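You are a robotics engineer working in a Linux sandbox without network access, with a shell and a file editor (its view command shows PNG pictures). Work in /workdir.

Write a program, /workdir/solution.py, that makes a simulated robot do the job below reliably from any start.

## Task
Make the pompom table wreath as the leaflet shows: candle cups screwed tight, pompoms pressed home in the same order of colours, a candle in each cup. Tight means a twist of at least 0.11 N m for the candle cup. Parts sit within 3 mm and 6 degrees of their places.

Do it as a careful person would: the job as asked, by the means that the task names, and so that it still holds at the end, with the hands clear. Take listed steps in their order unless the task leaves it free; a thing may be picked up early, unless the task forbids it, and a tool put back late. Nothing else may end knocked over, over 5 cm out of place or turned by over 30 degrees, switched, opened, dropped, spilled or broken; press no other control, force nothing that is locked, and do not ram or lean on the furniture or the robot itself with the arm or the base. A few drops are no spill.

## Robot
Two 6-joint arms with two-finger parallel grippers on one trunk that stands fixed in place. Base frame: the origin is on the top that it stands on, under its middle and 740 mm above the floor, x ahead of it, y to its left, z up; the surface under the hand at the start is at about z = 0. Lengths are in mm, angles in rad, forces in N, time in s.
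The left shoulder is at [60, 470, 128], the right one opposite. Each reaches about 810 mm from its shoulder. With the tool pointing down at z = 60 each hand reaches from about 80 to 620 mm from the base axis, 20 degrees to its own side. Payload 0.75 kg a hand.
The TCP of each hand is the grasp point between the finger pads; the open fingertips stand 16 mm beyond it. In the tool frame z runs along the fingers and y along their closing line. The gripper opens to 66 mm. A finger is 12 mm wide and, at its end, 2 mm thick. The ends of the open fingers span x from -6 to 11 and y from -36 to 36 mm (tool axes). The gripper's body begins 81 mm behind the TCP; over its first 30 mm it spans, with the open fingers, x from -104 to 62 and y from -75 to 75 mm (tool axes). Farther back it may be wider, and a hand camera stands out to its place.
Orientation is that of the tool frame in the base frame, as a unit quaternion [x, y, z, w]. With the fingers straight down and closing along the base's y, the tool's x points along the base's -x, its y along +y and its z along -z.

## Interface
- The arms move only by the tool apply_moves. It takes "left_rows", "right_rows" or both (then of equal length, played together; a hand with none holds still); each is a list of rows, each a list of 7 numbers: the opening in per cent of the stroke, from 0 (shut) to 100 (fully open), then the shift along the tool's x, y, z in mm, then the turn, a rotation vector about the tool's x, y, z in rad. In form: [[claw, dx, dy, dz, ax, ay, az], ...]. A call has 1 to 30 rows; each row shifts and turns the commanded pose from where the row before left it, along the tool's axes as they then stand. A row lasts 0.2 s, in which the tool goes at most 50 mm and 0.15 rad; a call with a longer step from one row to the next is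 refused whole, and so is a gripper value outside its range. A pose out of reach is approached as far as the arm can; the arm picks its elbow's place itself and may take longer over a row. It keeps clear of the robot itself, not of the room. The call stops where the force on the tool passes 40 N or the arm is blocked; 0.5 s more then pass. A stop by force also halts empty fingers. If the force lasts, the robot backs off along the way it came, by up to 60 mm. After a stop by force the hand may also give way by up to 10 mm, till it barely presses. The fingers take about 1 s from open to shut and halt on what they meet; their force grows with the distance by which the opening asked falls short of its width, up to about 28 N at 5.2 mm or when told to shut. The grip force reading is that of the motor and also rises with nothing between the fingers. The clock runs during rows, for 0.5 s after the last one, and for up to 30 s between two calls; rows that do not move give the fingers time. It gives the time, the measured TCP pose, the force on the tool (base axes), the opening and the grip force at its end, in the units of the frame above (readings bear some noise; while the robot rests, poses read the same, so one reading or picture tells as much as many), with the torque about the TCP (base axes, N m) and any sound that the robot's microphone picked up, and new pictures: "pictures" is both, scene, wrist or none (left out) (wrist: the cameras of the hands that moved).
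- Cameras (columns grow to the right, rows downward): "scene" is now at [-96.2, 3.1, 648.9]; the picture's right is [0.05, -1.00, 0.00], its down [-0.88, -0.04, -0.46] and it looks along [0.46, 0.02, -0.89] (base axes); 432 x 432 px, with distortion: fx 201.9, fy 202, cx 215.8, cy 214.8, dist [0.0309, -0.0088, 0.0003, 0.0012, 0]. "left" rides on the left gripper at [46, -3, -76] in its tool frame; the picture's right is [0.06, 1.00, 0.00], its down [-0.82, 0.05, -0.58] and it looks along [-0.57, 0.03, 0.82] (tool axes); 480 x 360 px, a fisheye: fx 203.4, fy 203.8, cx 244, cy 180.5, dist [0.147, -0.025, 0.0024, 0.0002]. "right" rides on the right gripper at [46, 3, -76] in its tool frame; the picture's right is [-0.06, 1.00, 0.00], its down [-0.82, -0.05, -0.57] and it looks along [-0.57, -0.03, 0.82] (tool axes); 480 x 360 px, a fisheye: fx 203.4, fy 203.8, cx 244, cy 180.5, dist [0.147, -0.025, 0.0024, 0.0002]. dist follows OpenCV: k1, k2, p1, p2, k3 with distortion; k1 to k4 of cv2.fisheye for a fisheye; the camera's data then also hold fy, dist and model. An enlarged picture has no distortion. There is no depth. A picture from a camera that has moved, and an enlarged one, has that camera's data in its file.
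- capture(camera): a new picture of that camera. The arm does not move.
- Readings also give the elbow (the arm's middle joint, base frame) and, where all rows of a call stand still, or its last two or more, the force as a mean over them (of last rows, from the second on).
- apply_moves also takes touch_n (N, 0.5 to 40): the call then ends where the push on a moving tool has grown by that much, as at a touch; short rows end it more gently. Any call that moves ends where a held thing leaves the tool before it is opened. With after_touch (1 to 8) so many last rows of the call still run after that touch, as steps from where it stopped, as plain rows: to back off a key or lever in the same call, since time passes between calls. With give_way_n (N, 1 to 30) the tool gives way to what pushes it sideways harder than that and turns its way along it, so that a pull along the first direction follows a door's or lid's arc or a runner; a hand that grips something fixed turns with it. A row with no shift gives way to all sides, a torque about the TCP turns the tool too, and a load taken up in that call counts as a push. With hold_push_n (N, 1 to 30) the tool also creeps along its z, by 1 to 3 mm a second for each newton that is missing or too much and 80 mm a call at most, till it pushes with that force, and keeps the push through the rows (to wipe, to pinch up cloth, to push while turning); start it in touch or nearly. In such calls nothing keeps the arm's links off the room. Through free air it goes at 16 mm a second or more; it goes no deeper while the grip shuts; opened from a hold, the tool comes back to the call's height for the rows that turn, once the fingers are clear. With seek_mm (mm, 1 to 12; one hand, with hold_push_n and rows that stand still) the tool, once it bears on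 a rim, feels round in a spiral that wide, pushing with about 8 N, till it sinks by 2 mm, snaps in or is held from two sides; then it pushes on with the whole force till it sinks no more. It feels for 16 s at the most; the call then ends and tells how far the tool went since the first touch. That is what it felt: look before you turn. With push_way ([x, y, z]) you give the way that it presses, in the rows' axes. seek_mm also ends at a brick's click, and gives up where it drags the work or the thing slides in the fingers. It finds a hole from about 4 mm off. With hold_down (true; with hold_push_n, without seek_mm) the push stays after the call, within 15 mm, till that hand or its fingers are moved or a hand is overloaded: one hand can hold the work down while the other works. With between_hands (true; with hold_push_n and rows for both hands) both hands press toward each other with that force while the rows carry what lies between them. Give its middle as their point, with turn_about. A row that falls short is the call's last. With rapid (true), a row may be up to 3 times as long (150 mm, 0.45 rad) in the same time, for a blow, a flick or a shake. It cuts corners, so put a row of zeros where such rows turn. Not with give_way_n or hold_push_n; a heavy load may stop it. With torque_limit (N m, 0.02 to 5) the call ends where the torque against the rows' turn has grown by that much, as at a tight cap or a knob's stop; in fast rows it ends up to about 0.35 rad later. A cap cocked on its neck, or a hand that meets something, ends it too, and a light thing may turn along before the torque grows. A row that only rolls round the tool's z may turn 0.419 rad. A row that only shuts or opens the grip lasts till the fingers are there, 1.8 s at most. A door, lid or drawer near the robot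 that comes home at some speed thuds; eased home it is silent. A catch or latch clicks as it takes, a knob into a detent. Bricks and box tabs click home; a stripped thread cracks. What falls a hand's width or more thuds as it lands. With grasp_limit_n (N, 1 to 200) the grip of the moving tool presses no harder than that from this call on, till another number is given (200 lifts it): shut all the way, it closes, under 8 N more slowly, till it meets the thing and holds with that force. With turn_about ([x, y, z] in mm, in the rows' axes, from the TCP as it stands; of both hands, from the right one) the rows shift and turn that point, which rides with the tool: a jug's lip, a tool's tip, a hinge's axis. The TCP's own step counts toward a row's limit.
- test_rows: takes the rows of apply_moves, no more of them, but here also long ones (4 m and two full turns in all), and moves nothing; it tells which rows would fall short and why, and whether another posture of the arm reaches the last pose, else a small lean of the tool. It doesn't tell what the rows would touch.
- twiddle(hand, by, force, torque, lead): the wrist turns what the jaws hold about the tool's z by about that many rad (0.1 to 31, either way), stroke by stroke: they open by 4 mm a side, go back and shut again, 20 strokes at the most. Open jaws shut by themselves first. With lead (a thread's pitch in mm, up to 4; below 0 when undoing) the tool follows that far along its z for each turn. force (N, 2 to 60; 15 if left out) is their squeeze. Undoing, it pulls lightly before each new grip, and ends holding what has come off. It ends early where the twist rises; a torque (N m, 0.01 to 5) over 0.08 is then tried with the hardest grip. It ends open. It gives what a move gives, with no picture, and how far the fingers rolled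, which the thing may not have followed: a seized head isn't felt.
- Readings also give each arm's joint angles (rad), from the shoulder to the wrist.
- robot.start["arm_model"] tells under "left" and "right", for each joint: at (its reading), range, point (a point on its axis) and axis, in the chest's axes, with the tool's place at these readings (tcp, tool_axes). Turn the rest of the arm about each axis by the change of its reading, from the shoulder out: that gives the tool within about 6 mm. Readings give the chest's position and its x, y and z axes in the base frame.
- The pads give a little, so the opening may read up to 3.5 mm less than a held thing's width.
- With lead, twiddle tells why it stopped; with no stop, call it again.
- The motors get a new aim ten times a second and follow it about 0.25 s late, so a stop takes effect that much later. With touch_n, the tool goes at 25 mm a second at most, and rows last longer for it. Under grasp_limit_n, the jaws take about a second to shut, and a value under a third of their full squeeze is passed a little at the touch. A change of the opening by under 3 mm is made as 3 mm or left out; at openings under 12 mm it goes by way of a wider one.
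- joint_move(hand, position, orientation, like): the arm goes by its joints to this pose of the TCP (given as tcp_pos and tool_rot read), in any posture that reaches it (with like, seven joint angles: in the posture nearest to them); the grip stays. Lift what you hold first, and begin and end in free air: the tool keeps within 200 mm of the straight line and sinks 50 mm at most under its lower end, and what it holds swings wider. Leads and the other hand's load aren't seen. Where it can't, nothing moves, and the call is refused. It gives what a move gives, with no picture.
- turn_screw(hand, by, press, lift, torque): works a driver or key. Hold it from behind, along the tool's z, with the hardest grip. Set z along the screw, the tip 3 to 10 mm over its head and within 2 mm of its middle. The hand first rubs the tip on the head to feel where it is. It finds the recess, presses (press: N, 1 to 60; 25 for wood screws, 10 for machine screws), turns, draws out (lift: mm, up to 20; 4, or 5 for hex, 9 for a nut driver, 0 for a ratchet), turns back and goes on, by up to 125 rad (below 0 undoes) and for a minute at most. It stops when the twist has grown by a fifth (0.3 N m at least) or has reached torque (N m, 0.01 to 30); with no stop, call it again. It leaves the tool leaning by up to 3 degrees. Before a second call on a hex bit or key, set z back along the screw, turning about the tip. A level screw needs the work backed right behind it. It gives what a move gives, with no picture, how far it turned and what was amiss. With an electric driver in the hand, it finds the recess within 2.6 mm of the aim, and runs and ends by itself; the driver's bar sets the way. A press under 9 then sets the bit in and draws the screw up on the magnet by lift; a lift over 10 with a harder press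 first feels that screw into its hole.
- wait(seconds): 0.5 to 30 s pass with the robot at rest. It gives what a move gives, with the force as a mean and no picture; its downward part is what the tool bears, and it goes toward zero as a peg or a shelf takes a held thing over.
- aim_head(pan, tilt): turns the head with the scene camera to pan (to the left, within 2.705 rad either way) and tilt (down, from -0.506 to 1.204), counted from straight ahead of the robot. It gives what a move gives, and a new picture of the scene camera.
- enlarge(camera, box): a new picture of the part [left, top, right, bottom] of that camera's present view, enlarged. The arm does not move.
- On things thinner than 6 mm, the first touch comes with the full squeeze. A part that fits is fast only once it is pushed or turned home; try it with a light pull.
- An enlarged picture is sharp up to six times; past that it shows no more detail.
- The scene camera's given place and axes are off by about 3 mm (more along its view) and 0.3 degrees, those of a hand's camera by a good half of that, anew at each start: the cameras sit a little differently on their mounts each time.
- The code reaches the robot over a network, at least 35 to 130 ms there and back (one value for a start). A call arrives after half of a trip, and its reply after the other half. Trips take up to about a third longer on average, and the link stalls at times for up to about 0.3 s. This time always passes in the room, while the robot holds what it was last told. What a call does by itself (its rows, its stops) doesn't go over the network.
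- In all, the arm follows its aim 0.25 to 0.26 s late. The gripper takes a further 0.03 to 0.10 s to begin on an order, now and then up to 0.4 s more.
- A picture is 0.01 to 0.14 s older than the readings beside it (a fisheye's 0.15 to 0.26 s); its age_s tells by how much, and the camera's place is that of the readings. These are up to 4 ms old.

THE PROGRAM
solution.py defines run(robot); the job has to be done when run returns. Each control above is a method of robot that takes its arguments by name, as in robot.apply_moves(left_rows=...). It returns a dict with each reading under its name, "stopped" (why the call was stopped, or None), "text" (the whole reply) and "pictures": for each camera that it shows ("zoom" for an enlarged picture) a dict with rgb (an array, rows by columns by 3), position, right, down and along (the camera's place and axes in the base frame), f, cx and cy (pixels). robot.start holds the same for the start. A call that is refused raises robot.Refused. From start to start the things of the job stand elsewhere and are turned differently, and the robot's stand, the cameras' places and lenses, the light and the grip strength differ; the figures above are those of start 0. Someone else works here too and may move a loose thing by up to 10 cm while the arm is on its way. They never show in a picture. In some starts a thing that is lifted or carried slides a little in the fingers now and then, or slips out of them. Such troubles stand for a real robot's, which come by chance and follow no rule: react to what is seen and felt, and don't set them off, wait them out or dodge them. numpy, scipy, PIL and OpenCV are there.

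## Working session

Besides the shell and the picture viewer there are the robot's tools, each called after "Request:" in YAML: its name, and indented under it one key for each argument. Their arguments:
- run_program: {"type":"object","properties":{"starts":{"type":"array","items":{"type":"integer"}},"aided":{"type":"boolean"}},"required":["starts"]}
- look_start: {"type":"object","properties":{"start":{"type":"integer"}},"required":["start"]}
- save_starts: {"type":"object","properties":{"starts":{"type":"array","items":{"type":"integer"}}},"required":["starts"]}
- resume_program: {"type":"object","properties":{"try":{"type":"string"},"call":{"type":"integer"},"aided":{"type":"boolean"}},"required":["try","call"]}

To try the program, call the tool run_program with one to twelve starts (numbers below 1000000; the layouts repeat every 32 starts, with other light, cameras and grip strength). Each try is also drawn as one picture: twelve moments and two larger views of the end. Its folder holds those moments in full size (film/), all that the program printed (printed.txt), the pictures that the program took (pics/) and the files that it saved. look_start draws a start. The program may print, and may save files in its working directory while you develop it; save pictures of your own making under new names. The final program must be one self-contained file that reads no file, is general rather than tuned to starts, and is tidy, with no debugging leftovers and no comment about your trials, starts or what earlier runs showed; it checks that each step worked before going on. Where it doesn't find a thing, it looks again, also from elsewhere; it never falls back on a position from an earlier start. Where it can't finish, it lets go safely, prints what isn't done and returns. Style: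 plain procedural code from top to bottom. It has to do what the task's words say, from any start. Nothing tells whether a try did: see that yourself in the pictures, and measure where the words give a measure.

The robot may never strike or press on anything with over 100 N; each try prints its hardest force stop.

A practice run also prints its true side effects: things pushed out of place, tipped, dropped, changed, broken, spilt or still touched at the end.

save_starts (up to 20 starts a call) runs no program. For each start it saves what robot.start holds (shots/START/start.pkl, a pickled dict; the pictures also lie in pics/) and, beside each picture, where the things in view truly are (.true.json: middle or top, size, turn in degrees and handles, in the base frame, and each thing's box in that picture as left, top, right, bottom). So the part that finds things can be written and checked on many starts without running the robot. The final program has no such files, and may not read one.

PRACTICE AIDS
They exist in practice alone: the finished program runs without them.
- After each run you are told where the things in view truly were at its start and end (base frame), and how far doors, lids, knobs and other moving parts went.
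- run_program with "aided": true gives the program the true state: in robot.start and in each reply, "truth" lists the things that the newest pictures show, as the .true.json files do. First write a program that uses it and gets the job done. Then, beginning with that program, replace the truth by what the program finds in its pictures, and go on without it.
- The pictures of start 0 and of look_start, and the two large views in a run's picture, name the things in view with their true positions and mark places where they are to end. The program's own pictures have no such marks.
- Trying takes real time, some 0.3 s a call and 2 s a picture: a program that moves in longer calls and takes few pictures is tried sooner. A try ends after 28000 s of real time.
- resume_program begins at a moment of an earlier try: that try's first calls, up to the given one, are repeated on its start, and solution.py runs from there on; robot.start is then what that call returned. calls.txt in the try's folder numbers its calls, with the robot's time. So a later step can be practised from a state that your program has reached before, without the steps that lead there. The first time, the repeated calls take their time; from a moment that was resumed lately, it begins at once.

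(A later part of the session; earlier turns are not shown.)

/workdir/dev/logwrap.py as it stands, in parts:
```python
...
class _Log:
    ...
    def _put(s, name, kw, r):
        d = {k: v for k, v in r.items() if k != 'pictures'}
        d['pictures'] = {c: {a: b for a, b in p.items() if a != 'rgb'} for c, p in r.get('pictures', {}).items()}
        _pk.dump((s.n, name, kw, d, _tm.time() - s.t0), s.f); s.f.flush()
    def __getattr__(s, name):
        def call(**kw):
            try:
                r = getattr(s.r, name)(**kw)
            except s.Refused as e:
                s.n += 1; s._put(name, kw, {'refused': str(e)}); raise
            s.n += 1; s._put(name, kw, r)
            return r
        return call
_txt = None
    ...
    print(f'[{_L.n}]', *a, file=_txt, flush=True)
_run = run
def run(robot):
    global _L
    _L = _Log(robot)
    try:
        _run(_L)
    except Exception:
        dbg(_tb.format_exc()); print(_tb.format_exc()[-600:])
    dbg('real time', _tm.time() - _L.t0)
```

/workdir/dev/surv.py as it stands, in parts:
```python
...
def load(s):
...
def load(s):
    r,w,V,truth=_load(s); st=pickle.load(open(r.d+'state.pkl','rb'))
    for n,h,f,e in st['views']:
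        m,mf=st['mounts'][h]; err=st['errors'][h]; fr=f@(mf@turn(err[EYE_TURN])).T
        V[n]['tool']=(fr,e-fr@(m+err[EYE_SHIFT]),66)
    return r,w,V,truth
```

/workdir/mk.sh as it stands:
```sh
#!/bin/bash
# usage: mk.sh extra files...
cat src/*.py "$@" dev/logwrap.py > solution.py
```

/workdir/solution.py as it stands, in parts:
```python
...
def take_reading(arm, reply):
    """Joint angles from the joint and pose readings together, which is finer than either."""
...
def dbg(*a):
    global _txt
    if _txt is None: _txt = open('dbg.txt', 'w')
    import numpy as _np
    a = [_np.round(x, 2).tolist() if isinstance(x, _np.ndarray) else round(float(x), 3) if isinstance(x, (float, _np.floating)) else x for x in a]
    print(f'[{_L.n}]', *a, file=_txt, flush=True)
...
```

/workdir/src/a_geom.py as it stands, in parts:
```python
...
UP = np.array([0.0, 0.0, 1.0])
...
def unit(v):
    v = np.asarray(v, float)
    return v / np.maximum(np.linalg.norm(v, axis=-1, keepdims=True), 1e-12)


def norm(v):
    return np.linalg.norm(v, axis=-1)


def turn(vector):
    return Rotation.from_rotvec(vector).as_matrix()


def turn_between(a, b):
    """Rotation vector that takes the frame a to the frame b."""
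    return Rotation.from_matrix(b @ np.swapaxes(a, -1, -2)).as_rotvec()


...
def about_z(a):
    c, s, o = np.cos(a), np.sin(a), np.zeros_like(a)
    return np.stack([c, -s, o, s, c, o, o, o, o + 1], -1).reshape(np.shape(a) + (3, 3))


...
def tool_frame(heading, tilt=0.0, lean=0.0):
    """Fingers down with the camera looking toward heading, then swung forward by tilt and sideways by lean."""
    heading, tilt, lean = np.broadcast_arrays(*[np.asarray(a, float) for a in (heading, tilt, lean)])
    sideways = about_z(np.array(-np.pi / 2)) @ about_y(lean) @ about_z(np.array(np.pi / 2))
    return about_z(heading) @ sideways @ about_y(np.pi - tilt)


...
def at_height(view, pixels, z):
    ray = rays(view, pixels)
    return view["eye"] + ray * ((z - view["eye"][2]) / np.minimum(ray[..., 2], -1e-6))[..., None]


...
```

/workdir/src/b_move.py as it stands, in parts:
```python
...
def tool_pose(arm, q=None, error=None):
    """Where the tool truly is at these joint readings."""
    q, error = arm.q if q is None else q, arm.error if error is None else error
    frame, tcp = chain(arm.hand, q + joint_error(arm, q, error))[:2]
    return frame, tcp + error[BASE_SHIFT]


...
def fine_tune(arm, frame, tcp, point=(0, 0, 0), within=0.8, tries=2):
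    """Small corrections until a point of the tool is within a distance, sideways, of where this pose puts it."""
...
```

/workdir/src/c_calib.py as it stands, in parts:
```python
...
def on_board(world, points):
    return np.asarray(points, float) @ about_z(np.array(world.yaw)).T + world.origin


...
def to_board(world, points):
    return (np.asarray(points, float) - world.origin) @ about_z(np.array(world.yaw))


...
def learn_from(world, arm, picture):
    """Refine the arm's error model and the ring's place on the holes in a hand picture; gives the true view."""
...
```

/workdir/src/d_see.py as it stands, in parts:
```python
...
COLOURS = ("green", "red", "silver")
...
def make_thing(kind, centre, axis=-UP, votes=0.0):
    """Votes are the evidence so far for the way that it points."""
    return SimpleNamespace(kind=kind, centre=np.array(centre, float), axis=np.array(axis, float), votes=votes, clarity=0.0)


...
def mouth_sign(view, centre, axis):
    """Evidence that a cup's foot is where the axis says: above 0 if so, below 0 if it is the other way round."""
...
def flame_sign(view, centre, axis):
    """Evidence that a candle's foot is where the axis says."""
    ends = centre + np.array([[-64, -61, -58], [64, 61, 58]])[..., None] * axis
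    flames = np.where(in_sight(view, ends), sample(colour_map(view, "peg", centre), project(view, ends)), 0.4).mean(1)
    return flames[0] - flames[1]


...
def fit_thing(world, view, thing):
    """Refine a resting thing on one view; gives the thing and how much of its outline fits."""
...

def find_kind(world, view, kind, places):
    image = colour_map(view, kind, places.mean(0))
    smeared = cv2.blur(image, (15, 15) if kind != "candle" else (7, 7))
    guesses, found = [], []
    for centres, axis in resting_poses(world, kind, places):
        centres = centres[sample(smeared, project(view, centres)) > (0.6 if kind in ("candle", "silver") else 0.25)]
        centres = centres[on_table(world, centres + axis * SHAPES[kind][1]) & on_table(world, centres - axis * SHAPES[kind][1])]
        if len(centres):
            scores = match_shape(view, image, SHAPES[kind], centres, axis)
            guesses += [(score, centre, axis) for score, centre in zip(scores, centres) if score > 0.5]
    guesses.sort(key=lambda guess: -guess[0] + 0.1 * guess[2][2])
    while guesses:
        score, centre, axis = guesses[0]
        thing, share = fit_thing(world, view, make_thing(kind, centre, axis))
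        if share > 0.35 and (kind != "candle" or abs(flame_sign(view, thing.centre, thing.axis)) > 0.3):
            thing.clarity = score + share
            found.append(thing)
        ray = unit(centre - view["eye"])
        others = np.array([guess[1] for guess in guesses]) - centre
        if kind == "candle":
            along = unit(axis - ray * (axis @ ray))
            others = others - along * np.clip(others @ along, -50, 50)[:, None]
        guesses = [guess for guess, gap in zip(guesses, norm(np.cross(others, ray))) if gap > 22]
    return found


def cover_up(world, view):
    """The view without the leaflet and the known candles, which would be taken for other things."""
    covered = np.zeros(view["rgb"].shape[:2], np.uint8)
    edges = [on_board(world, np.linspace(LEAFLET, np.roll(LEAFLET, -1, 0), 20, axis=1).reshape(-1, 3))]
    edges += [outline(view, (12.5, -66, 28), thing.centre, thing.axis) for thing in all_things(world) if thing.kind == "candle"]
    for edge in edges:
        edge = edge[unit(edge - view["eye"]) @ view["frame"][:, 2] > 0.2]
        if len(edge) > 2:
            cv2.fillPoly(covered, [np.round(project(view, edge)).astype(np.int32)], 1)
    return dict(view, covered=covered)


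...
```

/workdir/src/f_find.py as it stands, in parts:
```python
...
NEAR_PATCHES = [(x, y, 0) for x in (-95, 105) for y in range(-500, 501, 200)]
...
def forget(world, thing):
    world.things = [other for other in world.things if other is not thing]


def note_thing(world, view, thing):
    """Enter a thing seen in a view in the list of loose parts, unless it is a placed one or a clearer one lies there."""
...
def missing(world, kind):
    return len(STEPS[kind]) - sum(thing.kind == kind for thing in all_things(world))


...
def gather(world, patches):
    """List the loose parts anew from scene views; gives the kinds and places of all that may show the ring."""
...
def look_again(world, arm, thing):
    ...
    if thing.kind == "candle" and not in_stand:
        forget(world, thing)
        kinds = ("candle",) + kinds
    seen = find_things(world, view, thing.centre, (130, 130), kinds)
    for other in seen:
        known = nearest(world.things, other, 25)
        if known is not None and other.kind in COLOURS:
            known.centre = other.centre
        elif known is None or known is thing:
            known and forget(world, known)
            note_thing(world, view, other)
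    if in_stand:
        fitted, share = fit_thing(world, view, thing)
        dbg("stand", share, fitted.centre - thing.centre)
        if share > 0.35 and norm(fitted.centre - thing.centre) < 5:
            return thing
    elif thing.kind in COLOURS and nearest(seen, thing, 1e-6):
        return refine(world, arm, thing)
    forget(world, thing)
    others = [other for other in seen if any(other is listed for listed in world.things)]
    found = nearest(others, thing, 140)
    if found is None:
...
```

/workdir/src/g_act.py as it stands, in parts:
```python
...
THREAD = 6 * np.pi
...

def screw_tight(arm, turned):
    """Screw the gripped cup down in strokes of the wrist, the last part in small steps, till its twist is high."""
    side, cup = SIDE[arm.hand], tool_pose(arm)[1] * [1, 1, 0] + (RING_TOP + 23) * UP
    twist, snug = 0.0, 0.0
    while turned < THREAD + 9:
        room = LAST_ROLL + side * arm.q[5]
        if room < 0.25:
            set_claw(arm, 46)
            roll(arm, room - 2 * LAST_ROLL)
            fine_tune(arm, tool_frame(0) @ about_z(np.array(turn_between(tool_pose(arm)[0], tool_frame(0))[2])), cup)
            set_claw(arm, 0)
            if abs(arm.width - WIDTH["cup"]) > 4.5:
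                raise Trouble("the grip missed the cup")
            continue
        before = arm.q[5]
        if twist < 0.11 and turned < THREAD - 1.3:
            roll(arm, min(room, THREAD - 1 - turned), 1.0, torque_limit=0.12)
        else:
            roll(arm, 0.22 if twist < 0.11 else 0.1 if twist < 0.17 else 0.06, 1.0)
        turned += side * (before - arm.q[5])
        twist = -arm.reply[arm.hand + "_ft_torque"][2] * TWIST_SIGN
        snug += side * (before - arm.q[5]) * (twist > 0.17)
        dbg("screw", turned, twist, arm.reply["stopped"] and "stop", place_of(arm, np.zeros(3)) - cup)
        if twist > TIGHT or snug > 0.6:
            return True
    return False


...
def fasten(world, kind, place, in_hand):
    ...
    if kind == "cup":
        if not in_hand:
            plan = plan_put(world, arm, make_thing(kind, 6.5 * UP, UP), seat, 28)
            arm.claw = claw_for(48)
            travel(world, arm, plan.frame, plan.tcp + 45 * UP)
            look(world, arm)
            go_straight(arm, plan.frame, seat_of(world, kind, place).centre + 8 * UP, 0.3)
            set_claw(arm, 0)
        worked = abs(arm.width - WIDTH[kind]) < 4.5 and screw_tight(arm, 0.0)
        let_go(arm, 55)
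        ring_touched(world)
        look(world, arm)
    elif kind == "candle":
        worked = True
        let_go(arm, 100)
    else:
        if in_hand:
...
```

```bash
cd /workdir && python3 - <<'E'
def sub(path, old, new):
    s=open(path).read(); assert s.count(old)==1,(path,old,s.count(old)); open(path,'w').write(s.replace(old,new))
G='src/g_act.py'
sub(G,'''            fine_tune(arm, tool_frame(0) @ about_z(np.array(turn_between(tool_pose(arm)[0], tool_frame(0))[2])), cup)
''','''            frame = tool_pose(arm)[0]
            fine_tune(arm, turn(np.cross(frame[:, 2], -UP)) @ frame, cup)
''')
sub(G,'''def screw_tight(arm, turned):''','''def screw_tight(arm):''')
sub(G,'screw_tight(arm, 0.0)','screw_tight(arm)')
sub(G,'''    twist, snug = 0.0, 0.0
''','''    turned, twist, snug, wary = 0.0, 0.0, 0.0, 0.0
''')
sub(G,'''        if twist < 0.11 and turned < THREAD - 1.3:''','''        if twist < 0.11 and wary <= turned < THREAD - 1.3:''')
sub(G,'''        twist = -arm.reply[arm.hand + "_ft_torque"][2] * TWIST_SIGN
''','''        twist = arm.reply[arm.hand + "_ft_torque"][2]
        wary = turned + 1.2 if arm.reply["stopped"] else wary
''')
F='src/f_find.py'
sub(F,'''        elif known is None or known is thing:
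            known and forget(world, known)
            note_thing(world, view, other)
''','''        elif known is None or known is thing:
            if known is thing and abs(other.axis @ thing.axis) > 0.8:
                other.axis, other.votes = other.axis * np.sign(other.axis @ thing.axis), thing.votes
            forget(world, known)
            note_thing(world, view, other)
''')
D='src/d_see.py'
s=open(D).read()
a=s.index('    guesses.sort('); b=s.index('def cover_up')
s=s[:a]+'''    guesses.sort(key=lambda guess: -guess[0])
    while guesses:
        score, centre, axis = guesses[0]
        ray = unit(centre - view["eye"])
        others = np.array([guess[1] for guess in guesses]) - centre
        if kind == "candle":
            along = unit(axis - ray * (axis @ ray))
            others = others - along * np.clip(others @ along, -50, 50)[:, None]
        gaps = norm(np.cross(others, ray))
        rivals = [guess for guess, gap in zip(guesses, gaps) if gap < 14 and guess[2][2] != axis[2] and kind == "cup"]
        fits = [judge_guess(world, view, kind, *guess) for guess in guesses[:1] + rivals[:1]]
        found += sorted([fit for fit in fits if fit.clarity > 0], key=lambda fit: -fit.clarity)[:1]
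        guesses = [guess for guess, gap in zip(guesses, gaps) if gap > 22]
    return found


'''+s[b:]
s=s.replace('''def find_kind(''','''def judge_guess(world, view, kind, score, centre, axis):
    """Fit a guessed part to a view and set its clarity, which stays 0 where there is no such part."""
    thing, share = fit_thing(world, view, make_thing(kind, centre, axis))
    if share > 0.35 and (kind != "candle" or abs(flame_sign(view, thing.centre, thing.axis)) > 0.3):
        thing.clarity = score + share
        if kind == "cup":
            mouth = mouth_sign(view, thing.centre, thing.axis)
            thing.clarity += 0.1 + 0.3 * mouth if axis[2] else 0.2 * abs(mouth)
    return thing


def find_kind(''')
open(D,'w').write(s)
L='dev/logwrap.py'
sub(L,'''            s.n += 1; s._put(name, kw, r)
''','''            s.n += 1; s._put(name, kw, r)
            if r.get('truth'): s.truth = r['truth']
''')
sub(L,"s.n = 0\n","s.n = 0; s.truth = robot.start.get('truth') or []\n")
sub(L,'''_run = run''','''_kf = None
def keep(tag, *items):
    global _kf
    if _kf is None: _kf = open('keep.pkl', 'wb')
    out = []
    for x in items:
        if isinstance(x, dict): x = {k: v for k, v in x.items() if k not in ('rgb', 'covered')}
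        elif hasattr(x, 'arms'): x = dict(origin=x.origin, yaw=x.yaw, ring=x.ring, things=x.things, placed=list(x.placed))
        out.append(x)
    _pk.dump((_L.n, tag, out), _kf); _kf.flush()
def describe(world, t):
    c = to_board(world, t.centre); T = np.degrees(np.arccos(np.clip(-t.axis[2], -1, 1)))
    return f"{t.kind[:3]}({c[0]:.1f},{c[1]:.1f},{c[2]:.1f}" + (f" T{T:.0f}/{np.degrees(np.arctan2(t.axis[1], t.axis[0])):.0f}" if T > 1 else "") + f" c{t.clarity:.1f})"
def true_near(world, p):
    if not _L.start.get('truth'): return ''
    cy = max(t['centre'][1] for t in _L.start['truth'] if 'battery' in t['name']) - 365
    c = to_board(world, p)
    ts = [(np.array(t['centre']) - [384, cy, 0], t) for t in _L.truth]
    q, t = min(ts, key=lambda x: norm(x[0] - c))
    return f"TRUE({q[0]:.0f},{q[1]:.0f},{q[2]:.0f} T{t['tilt']}/{t['yaw']+90:.0f})" if norm(q - c) < 30 else ''
def dev_steps(world):
    f = _L.start['pictures']['scene']['f']
    for kind in list(STEPS):
        if DEV_SKIP(f, kind):
            for place in STEPS[kind]: world.done.add((kind, place))
    return f
_run = run''')
E
cat > dev/mode_split.py <<'E'
def DEV_SKIP(f, kind):
    return (kind in COLOURS) == (f in (201.9, 208.0))
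E
cat > dev/mode_all.py <<'E'
def DEV_SKIP(f, kind):
    return False
E
cat > t5.py <<'E'
exec(open('dev/surv.py').read())
import time
def keep(*a): pass
exec('def describe'+open('dev/logwrap.py').read().split('def describe')[1].split('def true_near')[0])
for s in S:
    r,w,V,truth=load(s); w.placed={}; w.ring_spread=np.eye(3); t0=time.time()
    P=[(at_height(V[n],np.array([216.,216]),30),V[n]) for n in (22,23,24,25)]
    patches=[]
    for p in NEAR_PATCHES:
        m=on_board(w,p); patches.append((m,min(P,key=lambda x:norm(x[0]-m))[1]))
    marks=gather(w,patches)
    print(s,f'{time.time()-t0:.1f}',[missing(w,k) for k in STEPS],*[describe(w,t) for t in w.things if t.kind=='cup' or t.clarity<1.2])
E
python3 t5.py
```

```text
3 2.8 [0, 0, 0, 0, 0] cup(149.4,-300.0,24.0 c2.1) cup(120.9,-205.0,24.0 c2.1) cup(130.9,177.1,24.0 c2.1) cup(67.7,358.4,24.0 c2.2)
8 2.8 [0, 0, 0, 0, 0] cup(-22.6,444.1,14.9 T1/-28 c2.0) cup(179.2,-249.7,23.5 T6/164 c2.2) cup(121.3,-205.0,24.0 c2.1) cup(121.0,205.7,24.0 c2.1)
17 2.7 [0, 1, 0, -1, 0] cup(204.1,-336.4,15.1 T94/160 c1.9) cup(121.2,-205.2,24.0 c2.2) cup(109.0,217.7,24.0 c2.1) cup(113.2,315.7,24.0 c2.1)
20 2.7 [0, 0, 0, 0, 0] cup(156.0,-273.5,24.4 T90/156 c2.1) cup(95.7,-200.2,24.0 c1.9) cup(117.0,186.6,24.0 c2.1) cup(121.2,290.6,24.0 c2.1)
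27 2.6 [0, 0, 0, 0, 0] sil(-140.8,-330.0,30.3 T61/40 c1.2) cup(-19.5,425.8,23.9 T2/-44 c1.9) cup(223.6,-254.4,15.4 T90/-178 c1.6) cup(121.0,-205.1,24.0 c2.2) cup(121.1,205.5,24.0 c2.2)
41 2.4 [1, 0, 0, 0, 0] cup(157.0,-259.3,24.0 c2.2) cup(109.4,-180.2,24.0 c2.2) cup(135.0,189.4,24.0 c2.2)
118 2.6 [0, 0, 0, 0, 0] cup(-27.7,439.6,15.0 c1.9) cup(169.4,-342.7,24.4 T90/152 c2.1) cup(132.0,-202.1,24.0 c2.1) cup(123.1,206.6,24.0 c2.1) sil(162.3,235.6,40.9 T32/49 c1.1)
152 3.0 [0, 0, 0, 0, 0] cup(131.4,-373.2,24.4 T90/148 c2.1) cup(87.7,-207.0,24.0 c1.6) cup(120.5,205.2,24.0 c2.1) cup(139.2,398.2,24.0 c2.0)
190 2.2 [0, 1, 0, 0, 0] cup(-38.0,440.1,14.9 c2.2) cup(129.1,-262.2,24.0 c2.2) cup(121.0,-205.3,24.0 c2.2) cup(92.5,200.7,24.0 c2.0)
224 2.5 [0, 0, 0, 1, 0] cup(-10.3,475.2,15.4 T90/-92 c1.7) cup(146.5,-334.4,24.0 c2.2) cup(123.8,-190.2,24.0 c2.1) cup(121.2,205.6,24.0 c2.2)
```

```bash
cd /workdir && sed -i 's/thing.clarity += 0.1 + 0.3 \* mouth if axis\[2\] else 0.2 \* abs(mouth)/thing.clarity += 0.25 + 0.4 * mouth if axis[2] else 0.1 * abs(mouth)/' src/d_see.py && python3 t5.py | grep -c "T9" ; ./mk.sh dev/mode_split.py && python3 -m pyflakes solution.py 2>&1 | head; python3 -c "import ast;ast.parse(open('solution.py').read())"
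```

```text
3
python3.13: No module named pyflakes
```

Request:
run_program:
  starts: [0,1,2,6]
  aided: true

```text
start 0: the program ran to its end; ended at 13 s after 26 calls; force stops 0; side effects: none; picture: runs/014_start0/film.png
truly, at the start (base frame, mm): battery candle middle [294.0, 385.0, 72.0], turned -90.0 degrees; battery candle middle [394.0, 385.0, 72.0], turned -90.0 degrees; battery candle middle [294.0, -345.0, 72.0], turned -90.0 degrees; battery candle middle [394.0, -345.0, 72.0], turned -90.0 degrees; candle cup middle [373.0, 494.0, 16.0], turned -5.0 degrees; candle cup middle [504.0, 225.0, 25.0], turned -90.0 degrees; candle cup middle [506.0, -170.0, 25.0], turned 99.0 degrees; candle cup middle [529.0, -314.0, 25.0], turned 125.0 degrees; wreath pompom middle [511.0, 353.0, 30.0], turned 43.0 degrees; wreath pompom middle [339.0, -399.0, 30.0], turned 43.0 degrees; wreath pompom middle [269.0, 225.0, 42.0], turned -90.0 degrees; wreath pompom middle [344.0, -185.0, 42.0], turned -90.0 degrees; wreath pompom middle [419.0, 225.0, 42.0], turned -90.0 degrees; wreath pompom middle [466.0, -306.0, 30.0], turned -132.0 degrees; wreath pompom middle [479.0, 426.0, 30.0], turned -120.0 degrees; wreath pompom middle [269.0, -185.0, 42.0], turned -90.0 degrees
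truly, at the end (base frame, mm): battery candle middle [294.0, 385.0, 72.0], turned -90.0 degrees; battery candle middle [394.0, 385.0, 72.0], turned -90.0 degrees; battery candle middle [294.0, -345.0, 72.0], turned -90.0 degrees; battery candle middle [394.0, -345.0, 72.0], turned -90.0 degrees; candle cup middle [373.0, 494.0, 16.0], turned -5.0 degrees; candle cup middle [504.0, 225.0, 25.0], turned -90.0 degrees; candle cup middle [506.0, -170.0, 25.0], turned 99.0 degrees; candle cup middle [529.0, -314.0, 25.0], turned 125.0 degrees; wreath pompom middle [511.0, 353.0, 30.0], turned 43.0 degrees; wreath pompom middle [339.0, -399.0, 30.0], turned 43.0 degrees; wreath pompom middle [269.0, 225.0, 42.0], turned -90.0 degrees; wreath pompom middle [344.0, -185.0, 42.0], turned -90.0 degrees; wreath pompom middle [419.0, 225.0, 42.0], turned -90.0 degrees; wreath pompom middle [466.0, -306.0, 30.0], turned -132.0 degrees; wreath pompom middle [479.0, 426.0, 30.0], turned -120.0 degrees; wreath pompom middle [269.0, -185.0, 42.0], turned -90.0 degrees
lution.py", line 1818, in run
    world = set_up(robot)
  File "solution.py", line 1813, in set_up
    calibrate(world, arm)
    ~~~~~~~~~^^^^^^^^^^^^
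  File "solution.py", line 1228, in calibrate
    look(world, arm)
    ~~~~^^^^^^^^^^^^
  File "solution.py", line 520, in look
    take_reading(arm, arm.robot.capture(camera=arm.hand))
    ~~~~~~~~~~~~^^^^^^^^^^^^^^^^^^^^^^^^^^^^^^^^^^^^^^^^^
  File "solution.py", line 213, in take_reading
    q = np.delete(np.array(reply[hand + "_joint angles"], float), 2)
                           ~~~~~^^^^^^^^^^^^^^^^^^^^^^^^
KeyError: 'right_joint angles'

start 1: the program ran to its end; ended at 12 s after 24 calls; force stops 0; side effects: none; picture: runs/014_start1/film.png
truly, at the start (base frame, mm): battery candle middle [294.0, 385.0, 72.0], turned -90.0 degrees; battery candle middle [394.0, 385.0, 72.0], turned -90.0 degrees; battery candle middle [294.0, -345.0, 72.0], turned -90.0 degrees; battery candle middle [394.0, -345.0, 72.0], turned -90.0 degrees; candle cup middle [488.0, 429.0, 25.0], turned 118.0 degrees; candle cup middle [504.0, 225.0, 25.0], turned -90.0 degrees; candle cup middle [499.0, -163.0, 25.0], turned 173.0 degrees; candle cup middle [541.0, -254.0, 25.0], turned 81.0 degrees; wreath pompom middle [208.0, 360.0, 31.0], turned -79.0 degrees; wreath pompom middle [129.0, -243.0, 18.0], turned -57.0 degrees; wreath pompom middle [233.0, 210.0, 30.0], turned -60.0 degrees; wreath pompom middle [344.0, -185.0, 42.0], turned -90.0 degrees; wreath pompom middle [419.0, 225.0, 42.0], turned -90.0 degrees; wreath pompom middle [481.0, -343.0, 31.0], turned -138.0 degrees; wreath pompom middle [482.0, 307.0, 31.0], turned 178.0 degrees; wreath pompom middle [120.0, -145.0, 18.0], turned 63.0 degrees
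truly, at the end (base frame, mm): battery candle middle [294.0, 385.0, 72.0], turned -90.0 degrees; battery candle middle [394.0, 385.0, 72.0], turned -90.0 degrees; battery candle middle [294.0, -345.0, 72.0], turned -90.0 degrees; battery candle middle [394.0, -345.0, 72.0], turned -90.0 degrees; candle cup middle [488.0, 429.0, 25.0], turned 118.0 degrees; candle cup middle [504.0, 225.0, 25.0], turned -90.0 degrees; candle cup middle [499.0, -163.0, 25.0], turned 173.0 degrees; candle cup middle [541.0, -254.0, 25.0], turned 81.0 degrees; wreath pompom middle [208.0, 360.0, 31.0], turned -79.0 degrees; wreath pompom middle [129.0, -243.0, 18.0], turned -57.0 degrees; wreath pompom middle [233.0, 210.0, 30.0], turned -60.0 degrees; wreath pompom middle [344.0, -185.0, 42.0], turned -90.0 degrees; wreath pompom middle [419.0, 225.0, 42.0], turned -90.0 degrees; wreath pompom middle [481.0, -343.0, 31.0], turned -138.0 degrees; wreath pompom middle [482.0, 307.0, 31.0], turned 178.0 degrees; wreath pompom middle [120.0, -145.0, 18.0], turned 63.0 degrees
lution.py", line 1818, in run
    world = set_up(robot)
  File "solution.py", line 1813, in set_up
    calibrate(world, arm)
    ~~~~~~~~~^^^^^^^^^^^^
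  File "solution.py", line 1228, in calibrate
    look(world, arm)
    ~~~~^^^^^^^^^^^^
  File "solution.py", line 520, in look
    take_reading(arm, arm.robot.capture(camera=arm.hand))
    ~~~~~~~~~~~~^^^^^^^^^^^^^^^^^^^^^^^^^^^^^^^^^^^^^^^^^
  File "solution.py", line 213, in take_reading
    q = np.delete(np.array(reply[hand + "_joint angles"], float), 2)
                           ~~~~~^^^^^^^^^^^^^^^^^^^^^^^^
KeyError: 'right_joint angles'

start 2: the program ran to its end; ended at 12 s after 22 calls; force stops 0; side effects: none; picture: runs/014_start2/film.png
truly, at the start (base frame, mm): battery candle middle [294.0, 385.0, 72.0], turned -90.0 degrees; battery candle middle [394.0, 385.0, 72.0], turned -90.0 degrees; battery candle middle [294.0, -345.0, 72.0], turned -90.0 degrees; battery candle middle [394.0, -345.0, 72.0], turned -90.0 degrees; candle cup middle [497.0, 425.0, 25.0], turned 32.0 degrees; candle cup middle [479.0, 218.0, 25.0], turned 129.0 degrees; candle cup middle [504.0, -185.0, 25.0], turned -90.0 degrees; candle cup middle [495.0, -357.0, 25.0], turned 157.0 degrees; wreath pompom middle [198.0, 302.0, 24.0], turned 162.0 degrees; wreath pompom middle [481.0, -267.0, 30.0], turned 63.0 degrees; wreath pompom middle [276.0, 202.0, 42.0], turned -178.0 degrees; wreath pompom middle [344.0, -185.0, 42.0], turned -90.0 degrees; wreath pompom middle [419.0, 225.0, 42.0], turned -90.0 degrees; wreath pompom middle [419.0, -260.0, 42.0], turned -90.0 degrees; wreath pompom middle [470.0, 298.0, 30.0], turned 73.0 degrees; wreath pompom middle [229.0, -177.0, 30.0], turned 19.0 degrees
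truly, at the end (base frame, mm): battery candle middle [294.0, 385.0, 72.0], turned -90.0 degrees; battery candle middle [394.0, 385.0, 72.0], turned -90.0 degrees; battery candle middle [294.0, -345.0, 72.0], turned -90.0 degrees; battery candle middle [394.0, -345.0, 72.0], turned -90.0 degrees; candle cup middle [497.0, 425.0, 25.0], turned 32.0 degrees; candle cup middle [479.0, 218.0, 25.0], turned 129.0 degrees; candle cup middle [504.0, -185.0, 25.0], turned -90.0 degrees; candle cup middle [495.0, -357.0, 25.0], turned 157.0 degrees; wreath pompom middle [198.0, 302.0, 24.0], turned 162.0 degrees; wreath pompom middle [481.0, -267.0, 30.0], turned 63.0 degrees; wreath pompom middle [276.0, 202.0, 42.0], turned -178.0 degrees; wreath pompom middle [344.0, -185.0, 42.0], turned -90.0 degrees; wreath pompom middle [419.0, 225.0, 42.0], turned -90.0 degrees; wreath pompom middle [419.0, -260.0, 42.0], turned -90.0 degrees; wreath pompom middle [470.0, 298.0, 30.0], turned 73.0 degrees; wreath pompom middle [229.0, -177.0, 30.0], turned 19.0 degrees
lution.py", line 1818, in run
    world = set_up(robot)
  File "solution.py", line 1813, in set_up
    calibrate(world, arm)
    ~~~~~~~~~^^^^^^^^^^^^
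  File "solution.py", line 1228, in calibrate
    look(world, arm)
    ~~~~^^^^^^^^^^^^
  File "solution.py", line 520, in look
    take_reading(arm, arm.robot.capture(camera=arm.hand))
    ~~~~~~~~~~~~^^^^^^^^^^^^^^^^^^^^^^^^^^^^^^^^^^^^^^^^^
  File "solution.py", line 213, in take_reading
    q = np.delete(np.array(reply[hand + "_joint angles"], float), 2)
                           ~~~~~^^^^^^^^^^^^^^^^^^^^^^^^
KeyError: 'right_joint angles'

start 6: the program ran to its end; ended at 13 s after 22 calls; force stops 0; side effects: none; picture: runs/014_start6/film.png
truly, at the start (base frame, mm): battery candle middle [294.0, 385.0, 72.0], turned -90.0 degrees; battery candle middle [394.0, 385.0, 72.0], turned -90.0 degrees; battery candle middle [294.0, -345.0, 72.0], turned -90.0 degrees; battery candle middle [394.0, -345.0, 72.0], turned -90.0 degrees; candle cup middle [464.0, 396.0, 25.0], turned -105.0 degrees; candle cup middle [504.0, 225.0, 25.0], turned -90.0 degrees; candle cup middle [504.0, -185.0, 25.0], turned -90.0 degrees; candle cup middle [537.0, -289.0, 25.0], turned 152.0 degrees; wreath pompom middle [356.0, 332.0, 39.0], turned -34.0 degrees; wreath pompom middle [398.0, -407.0, 30.0], turned 66.0 degrees; wreath pompom middle [222.0, 210.0, 30.0], turned -73.0 degrees; wreath pompom middle [344.0, -185.0, 42.0], turned -90.0 degrees; wreath pompom middle [419.0, 225.0, 42.0], turned -90.0 degrees; wreath pompom middle [482.0, -353.0, 30.0], turned -11.0 degrees; wreath pompom middle [239.0, 380.0, 30.0], turned -18.0 degrees; wreath pompom middle [269.0, -185.0, 42.0], turned -90.0 degrees
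truly, at the end (base frame, mm): battery candle middle [294.0, 385.0, 72.0], turned -90.0 degrees; battery candle middle [394.0, 385.0, 72.0], turned -90.0 degrees; battery candle middle [294.0, -345.0, 72.0], turned -90.0 degrees; battery candle middle [394.0, -345.0, 72.0], turned -90.0 degrees; candle cup middle [464.0, 396.0, 25.0], turned -105.0 degrees; candle cup middle [504.0, 225.0, 25.0], turned -90.0 degrees; candle cup middle [504.0, -185.0, 25.0], turned -90.0 degrees; candle cup middle [537.0, -289.0, 25.0], turned 152.0 degrees; wreath pompom middle [356.0, 332.0, 39.0], turned -34.0 degrees; wreath pompom middle [398.0, -407.0, 30.0], turned 66.0 degrees; wreath pompom middle [222.0, 210.0, 30.0], turned -73.0 degrees; wreath pompom middle [344.0, -185.0, 42.0], turned -90.0 degrees; wreath pompom middle [419.0, 225.0, 42.0], turned -90.0 degrees; wreath pompom middle [482.0, -353.0, 30.0], turned -11.0 degrees; wreath pompom middle [239.0, 380.0, 30.0], turned -18.0 degrees; wreath pompom middle [269.0, -185.0, 42.0], turned -90.0 degrees
lution.py", line 1818, in run
    world = set_up(robot)
  File "solution.py", line 1813, in set_up
    calibrate(world, arm)
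    ~~~~~~~~~^^^^^^^^^^^^
  File "solution.py", line 1228, in calibrate
    look(world, arm)
    ~~~~^^^^^^^^^^^^
  File "solution.py", line 520, in look
    take_reading(arm, arm.robot.capture(camera=arm.hand))
    ~~~~~~~~~~~~^^^^^^^^^^^^^^^^^^^^^^^^^^^^^^^^^^^^^^^^^
  File "solution.py", line 213, in take_reading
    q = np.delete(np.array(reply[hand + "_joint angles"], float), 2)
                           ~~~~~^^^^^^^^^^^^^^^^^^^^^^^^
KeyError: 'right_joint angles'
```

```bash
cd /workdir && python3 - <<'E'
def sub(path, old, new):
    s=open(path).read(); assert s.count(old)==1,(path,old,s.count(old)); open(path,'w').write(s.replace(old,new))
sub('src/c_calib.py','''    take_reading(arm, arm.robot.capture(camera=arm.hand))
    view = learn_from(world, arm, arm.reply["pictures"][arm.hand])
''','''    take_reading(arm, arm.robot.wait(seconds=0.5))
    view = learn_from(world, arm, arm.robot.capture(camera=arm.hand)["pictures"][arm.hand])
''')
sub('dev/logwrap.py',"print(_tb.format_exc()[-600:])","print(_tb.format_exc()[-90:])")
E
./mk.sh dev/mode_split.py; wc -l src/*.py solution.py; grep -h "survey\|ring match" runs/014_*/dbg.txt | cut -c1-700; for s in 0 1 2 6; do python3 -c "
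import pickle;print(pickle.load(open('shots/$s/start.pkl','rb'))['pictures']['scene']['f'])"; done
```

```text
   182 src/a_geom.py
   190 src/b_move.py
   219 src/c_calib.py
   371 src/d_see.py
   248 src/e_plan.py
   250 src/f_find.py
   368 src/g_act.py
  1892 solution.py
  3720 total
[20] ring match 11.996 [385.51, 22.96, 0.0] [385.47, 22.95, 0.0]
[24] survey [0, 0, 0, 0, 0] can(-90.0,365.0,62.5 c3.0) can(10.0,365.0,62.5 c3.0) can(-90.0,-365.0,62.5 c3.0) can(10.0,-365.0,62.5 c3.0) gre(-39.4,-425.8,30.4 T152/88 c2.0) red(-114.4,-205.3,50.1 c2.0) sil(-169.6,-277.8,48.8 T91/-33 c1.8) gre(-39.3,-205.8,50.1 c2.0) gre(-114.4,205.9,50.0 c2.0) sil(-39.7,206.2,51.1 c2.0) cup(-9.1,475.7,15.4 T90/-97 c1.8) cup(146.0,-334.6,24.0 c2.5) red(77.8,-319.9,30.4 T89/-48 c2.0) cup(123.2,-190.4,24.0 c2.5) sil(35.9,-205.5,51.4 c2.0) cup(121.2,205.5,24.0 c2.5) gre(132.9,327.1,30.3 T78/110 c1.9) red(35.7,205.4,50.1 c2.0) red(89.0,411.7,30.4 T94/-42 c2.0) sil(-279.8,302.5,30.4 T67/111 c1.9)
[20] ring match 11.996 [386.39, 21.58, 0.0] [386.23, 21.63, 0.0]
[22] survey [0, 0, 0, 0, 0] can(-90.0,365.0,62.5 c3.0) can(10.0,365.0,62.5 c3.0) can(-90.0,-365.0,62.5 c3.0) can(10.0,-365.0,62.5 c3.0) gre(-39.5,-205.6,50.6 c2.0) gre(-157.5,185.1,30.4 T102/64 c2.0) gre(-166.5,342.5,30.1 T49/166 c1.8) sil(-39.8,206.1,51.1 c2.0) sil(-164.9,257.6,45.5 T85/111 c1.6) cup(158.3,-274.5,24.0 c2.5) red(92.6,-357.3,30.4 T89/-48 c2.0) sil(82.5,-259.6,42.0 T90/-8 c1.7) cup(116.3,-183.4,24.0 c2.5) sil(35.3,-205.3,52.1 c1.9) cup(121.3,205.5,24.0 c2.5) red(35.6,205.3,50.3 c2.0) red(98.8,295.5,30.3 T57/-56 c1.8) cup(105.1,410.4,24.0 c2.5) gre(-250.2,-257.7,21.2 T66/-120 c2.0) red(-257.4,-169.6,21.2 T65/148 c2.0)
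[20] ring match 11.995 [395.62, 20.46, 0.0] [395.54, 20.49, 0.0]
[20] survey [0, 0, 0, 0, 0] can(-90.0,365.0,62.5 c3.0) can(10.0,365.0,62.5 c3.0) can(-90.0,-365.0,62.5 c3.0) can(10.0,-365.0,62.5 c3.0) sil(-39.8,-280.8,50.9 c2.0) gre(-39.8,-205.6,50.3 c2.0) red(-156.0,-205.3,31.1 T69/73 c1.8) gre(-106.7,182.1,48.6 T67/-177 c2.0) gre(-193.3,279.6,21.4 T107/17 c2.0) sil(-40.2,205.6,51.8 c2.0) sil(-150.8,350.5,42.6 T96/-120 c1.7) cup(112.0,-377.6,24.0 c2.5) gre(103.9,-294.4,30.4 T93/132 c1.6) red(35.9,-280.2,50.1 c2.0) cup(121.0,-205.3,24.0 c2.5) sil(19.2,-180.6,53.2 T45/-92 c1.9) cup(114.5,405.9,24.0 c2.5) cup(96.2,198.5,24.0 c2.4) red(35.9,205.3,50.1 c2.0) red(92.9,273.4,30.3 T65/115 c1.9)
[20] ring match 11.997 [384.08, 19.3, -0.0] [383.87, 19.22, -0.0]
[20] survey [0, 0, 0, 0, 0] can(-90.0,365.0,62.5 c3.0) can(10.0,365.0,62.5 c3.0) can(-90.0,-365.0,62.5 c3.0) can(10.0,-365.0,62.5 c3.0) sil(-116.7,-428.4,34.3 T92/-45 c1.7) gre(-39.4,-205.7,50.3 c2.0) red(-114.4,-205.3,50.1 c2.0) gre(-169.1,192.7,30.2 T92/-13 c2.0) gre(-22.2,316.2,40.0 T114/18 c2.0) red(-150.1,354.8,30.2 T87/41 c2.0) sil(-39.8,205.8,51.0 c1.9) sil(-160.8,278.5,37.3 T91/-138 c1.6) gre(20.2,-434.0,30.3 T97/130 c1.8) cup(154.1,-309.6,24.0 c2.5) red(93.7,-380.7,30.5 T91/52 c2.0) cup(121.1,-205.4,24.0 c2.1) sil(64.8,-190.3,46.8 T89/-101 c1.6) cup(81.2,376.8,24.0 c2.5) cup(121.3,205.4,24.0 c2.5) red(35.6,205.2,50.3 c2.0)
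201.9
208.0
219.9
206.2
```

Request:
run_program:
  starts: [1,2]
  aided: true

```text
start 1: the program ran to its end; ended at 496 s after 348 calls; force stops 0; side effects: none; picture: runs/015_start1/film.png
truly, at the start (base frame, mm): battery candle middle [294.0, 385.0, 72.0], turned -90.0 degrees; battery candle middle [394.0, 385.0, 72.0], turned -90.0 degrees; battery candle middle [294.0, -345.0, 72.0], turned -90.0 degrees; battery candle middle [394.0, -345.0, 72.0], turned -90.0 degrees; candle cup middle [488.0, 429.0, 25.0], turned 118.0 degrees; candle cup middle [504.0, 225.0, 25.0], turned -90.0 degrees; candle cup middle [499.0, -163.0, 25.0], turned 173.0 degrees; candle cup middle [541.0, -254.0, 25.0], turned 81.0 degrees; wreath pompom middle [208.0, 360.0, 31.0], turned -79.0 degrees; wreath pompom middle [129.0, -243.0, 18.0], turned -57.0 degrees; wreath pompom middle [233.0, 210.0, 30.0], turned -60.0 degrees; wreath pompom middle [344.0, -185.0, 42.0], turned -90.0 degrees; wreath pompom middle [419.0, 225.0, 42.0], turned -90.0 degrees; wreath pompom middle [481.0, -343.0, 31.0], turned -138.0 degrees; wreath pompom middle [482.0, 307.0, 31.0], turned 178.0 degrees; wreath pompom middle [120.0, -145.0, 18.0], turned 63.0 degrees
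truly, at the end (base frame, mm): battery candle middle [467.0, 98.0, 105.0], turned -55.0 degrees; battery candle middle [300.0, 103.0, 105.0], turned -129.0 degrees; battery candle middle [296.0, -64.0, 105.0], turned -53.0 degrees; battery candle middle [463.0, -68.0, 105.0], turned -76.0 degrees; candle cup middle [467.0, 98.0, 47.0], turned 79.0 degrees; candle cup middle [301.0, 103.0, 47.0], turned -127.0 degrees; candle cup middle [462.0, -68.0, 47.0], turned -142.0 degrees; candle cup middle [296.0, -63.0, 47.0], turned 118.0 degrees; wreath pompom middle [208.0, 361.0, 31.0], turned -79.0 degrees; wreath pompom middle [129.0, -243.0, 18.0], turned -57.0 degrees; wreath pompom middle [233.0, 210.0, 30.0], turned -55.0 degrees; wreath pompom middle [344.0, -185.0, 42.0], turned -90.0 degrees; wreath pompom middle [419.0, 225.0, 42.0], turned -90.0 degrees; wreath pompom middle [480.0, -343.0, 31.0], turned -138.0 degrees; wreath pompom middle [481.0, 306.0, 31.0], turned 178.0 degrees; wreath pompom middle [120.0, -145.0, 18.0], turned 63.0 degrees
The wreath is done.

start 2: the program ran to its end; ended at 1302 s after 4435 calls; force stops 0; side effects: wreath green2 is still touched; picture: runs/015_start2/film.png
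truly, at the start (base frame, mm): battery candle middle [294.0, 385.0, 72.0], turned -90.0 degrees; battery candle middle [394.0, 385.0, 72.0], turned -90.0 degrees; battery candle middle [294.0, -345.0, 72.0], turned -90.0 degrees; battery candle middle [394.0, -345.0, 72.0], turned -90.0 degrees; candle cup middle [497.0, 425.0, 25.0], turned 32.0 degrees; candle cup middle [479.0, 218.0, 25.0], turned 129.0 degrees; candle cup middle [504.0, -185.0, 25.0], turned -90.0 degrees; candle cup middle [495.0, -357.0, 25.0], turned 157.0 degrees; wreath pompom middle [198.0, 302.0, 24.0], turned 162.0 degrees; wreath pompom middle [481.0, -267.0, 30.0], turned 63.0 degrees; wreath pompom middle [276.0, 202.0, 42.0], turned -178.0 degrees; wreath pompom middle [344.0, -185.0, 42.0], turned -90.0 degrees; wreath pompom middle [419.0, 225.0, 42.0], turned -90.0 degrees; wreath pompom middle [419.0, -260.0, 42.0], turned -90.0 degrees; wreath pompom middle [470.0, 298.0, 30.0], turned 73.0 degrees; wreath pompom middle [229.0, -177.0, 30.0], turned 19.0 degrees
truly, at the end (base frame, mm): battery candle middle [294.0, 385.0, 72.0], turned -90.0 degrees; battery candle middle [394.0, 385.0, 72.0], turned -90.0 degrees; battery candle middle [294.0, -345.0, 72.0], turned -90.0 degrees; battery candle middle [394.0, -345.0, 72.0], turned -90.0 degrees; candle cup middle [497.0, 425.0, 25.0], turned 32.0 degrees; candle cup middle [479.0, 218.0, 25.0], turned 129.0 degrees; candle cup middle [504.0, -185.0, 25.0], turned -90.0 degrees; candle cup middle [495.0, -357.0, 25.0], turned 157.0 degrees; wreath pompom middle [198.0, 302.0, 24.0], turned 162.0 degrees; wreath pompom middle [490.0, -260.0, 31.0], turned 40.0 degrees; wreath pompom middle [319.0, 519.0, 242.0], turned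 -165.0 degrees; wreath pompom middle [344.0, -185.0, 42.0], turned -90.0 degrees; wreath pompom middle [419.0, 225.0, 42.0], turned -90.0 degrees; wreath pompom middle [419.0, -260.0, 42.0], turned -90.0 degrees; wreath pompom middle [477.0, 307.0, 31.0], turned 50.0 degrees; wreath pompom middle [229.0, -177.0, 30.0], turned -3.0 degrees
no place to put the part down
Trouble: no place to put the part down
Trouble: no place to put the part down
Trouble: no place to put the part down
Trouble: no place to put the part down
Trouble: no place to put the part down
Trouble: no place to put the part down
Trouble: no place to put the part down
Trouble: no place to put the part down
Trouble: no place to put the part down
Trouble: no place to put the part down
Trouble: no place to put the part down
Trouble: no place to put the part down
Trouble: no place to put the part down
Trouble: no place to put the part down
Trouble: no place to put the part down
Trouble: no place to put the part down
Trouble: no place to put the part down
Trouble: no place to put the part down
Trouble: no place to put the part down
Trouble: no place to put the part down
Trouble: no place to put the part down
Trouble: no place to put the part down
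Trouble: no place to put the part down
Trouble: no place to put the part down
Trouble: no place to put the part down
Trouble: no place to put the part down
Trouble: no place to put the part down
Trouble: no place to put the part down
Trouble: no place to put the part down
Trouble: no place to put the part down
Trouble: no place to put the part down
Trouble: no place to put the part down
Trouble: no place to put the part down
Trouble: no place to put the part down
Trouble: no place to put the part down
Trouble: no place to put the part down
Trouble: no place to put the part down
Trouble: no place to put the part down
Trouble: no place to put the part down
Trouble: no place to put the part down
Trouble: no place to put the part down
Trouble: no place to put the part down
Trouble: no place to put the part down
Trouble: no place to put the part down
Trouble: no place to put the part down
Trouble: no place to put the part down
Trouble: no place to put the part down
Trouble: no place to put the part down
Trouble: no place to put the part down
Trouble: no place to put the part down
Trouble: no place to put the part down
Trouble: no place to put the part down
Trouble: no place to put the part down
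Trouble: no place to put the part down
Trouble: no place to put the part down
Trouble: no place to put the part down
Trouble: no place to put the part down
Trouble: no place to put the part down
Trouble: no place to put the part down
Trouble: no place to put the part down
Trouble: no place to put the part down
rld.placed["candle", place]
        ~~~~~~~~~~~~^^^^^^^^^^^^^^^^^
KeyError: ('candle', 2)
```

```bash
cd /workdir; cat > dev/show.sh <<'E'
#!/bin/bash
# show.sh rundir [from] [to]
grep -v "\] learn\|\] survey\|ring match${X:+\\|$X}" runs/$1/dbg.txt | sed -n "${2:-1},${3:-\$}p" | sed -e 's/, /,/g' -e 's/\.0\b//g' | cut -c1-${W:-170}
E
dev/show.sh 015_start2 1 95; tail -1 runs/015_start2/dbg.txt;  tail -1 runs/015_start1/dbg.txt
```

```text
[8] board [395.54,20.49,0] 0.003 17 0.255 0.703 [0.13,0.5,0.05,6.18,-1.86,3.83]
[35] calib right [-0.16,0.12,0.02,-0.45,-0.1,0.97] [2.24,0.4,-1.78] [10.26,0.78,0.66]
[51] calib left [-1.55,0.74,-0.53,3.08,1.9,0.2] [0.48,0.57,-0.57] [13.15,1.84,0.09]
[52] 219.9
[52] PICK left gre(-106.6,182.1,48.6 T67/-177 c2) 0.42 True 40 0
[56] refine 1 gre(-107.5,181.6,48.6 T28/171 c2) TRUE(-108,182,42 T0/-88)
[59] grip 38.8 True 24 [0.07,-0.66,0.07]
[63] load green 1 [2.64,0,3.09] [4.19,0.49,-3.25]
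[63]   axis 0 24 0 18.508 -0.022
[63] TROUBLE no place to put the part down
[87] TROUBLE no place to put the part down
[110] TROUBLE no place to put the part down
[133] TROUBLE no place to put the part down
[156] TROUBLE no place to put the part down
[179] TROUBLE no place to put the part down
[202] TROUBLE no place to put the part down
[225] TROUBLE no place to put the part down
[248] TROUBLE no place to put the part down
[271] TROUBLE no place to put the part down
[294] TROUBLE no place to put the part down
[317] TROUBLE no place to put the part down
[340] TROUBLE no place to put the part down
[363] TROUBLE no place to put the part down
[386] TROUBLE no place to put the part down
[409] TROUBLE no place to put the part down
[432] TROUBLE no place to put the part down
[455] TROUBLE no place to put the part down
[478] TROUBLE no place to put the part down
[501] TROUBLE no place to put the part down
[524] TROUBLE no place to put the part down
[547] TROUBLE no place to put the part down
[570] TROUBLE no place to put the part down
[593] TROUBLE no place to put the part down
[616] TROUBLE no place to put the part down
[639] TROUBLE no place to put the part down
[662] TROUBLE no place to put the part down
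[685] TROUBLE no place to put the part down
[708] TROUBLE no place to put the part down
[731] TROUBLE no place to put the part down
[754] TROUBLE no place to put the part down
[777] TROUBLE no place to put the part down
[800] TROUBLE no place to put the part down
[823] TROUBLE no place to put the part down
[846] TROUBLE no place to put the part down
[869] TROUBLE no place to put the part down
[892] TROUBLE no place to put the part down
[915] TROUBLE no place to put the part down
[938] TROUBLE no place to put the part down
[961] TROUBLE no place to put the part down
[984] TROUBLE no place to put the part down
[1007] TROUBLE no place to put the part down
[1030] TROUBLE no place to put the part down
[1053] TROUBLE no place to put the part down
[1076] TROUBLE no place to put the part down
[1099] TROUBLE no place to put the part down
[1122] TROUBLE no place to put the part down
[1145] TROUBLE no place to put the part down
[1168] TROUBLE no place to put the part down
[1191] TROUBLE no place to put the part down
[1214] TROUBLE no place to put the part down
[1237] TROUBLE no place to put the part down
[1260] TROUBLE no place to put the part down
[1283] TROUBLE no place to put the part down
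[1306] TROUBLE no place to put the part down
[1329] TROUBLE no place to put the part down
[1352] TROUBLE no place to put the part down
[1375] TROUBLE no place to put the part down
[1398] TROUBLE no place to put the part down
[1421] TROUBLE no place to put the part down
[1444] TROUBLE no place to put the part down
[1467] TROUBLE no place to put the part down
[1490] TROUBLE no place to put the part down
[1513] TROUBLE no place to put the part down
[1536] TROUBLE no place to put the part down
[1559] TROUBLE no place to put the part down
[1582] TROUBLE no place to put the part down
[1605] TROUBLE no place to put the part down
[1628] TROUBLE no place to put the part down
[1651] TROUBLE no place to put the part down
[1674] TROUBLE no place to put the part down
[1697] TROUBLE no place to put the part down
[1720] TROUBLE no place to put the part down
[1743] TROUBLE no place to put the part down
[1766] TROUBLE no place to put the part down
[1789] TROUBLE no place to put the part down
[1812] TROUBLE no place to put the part down
[1835] TROUBLE no place to put the part down
[1858] TROUBLE no place to put the part down
[1881] TROUBLE no place to put the part down
[1904] TROUBLE no place to put the part down
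[1927] TROUBLE no place to put the part down
[1950] TROUBLE no place to put the part down
[1973] TROUBLE no place to put the part down
[1996] TROUBLE no place to put the part down
[2019] TROUBLE no place to put the part down
[4435] real time 6921.778
[348] real time 1165.102
```

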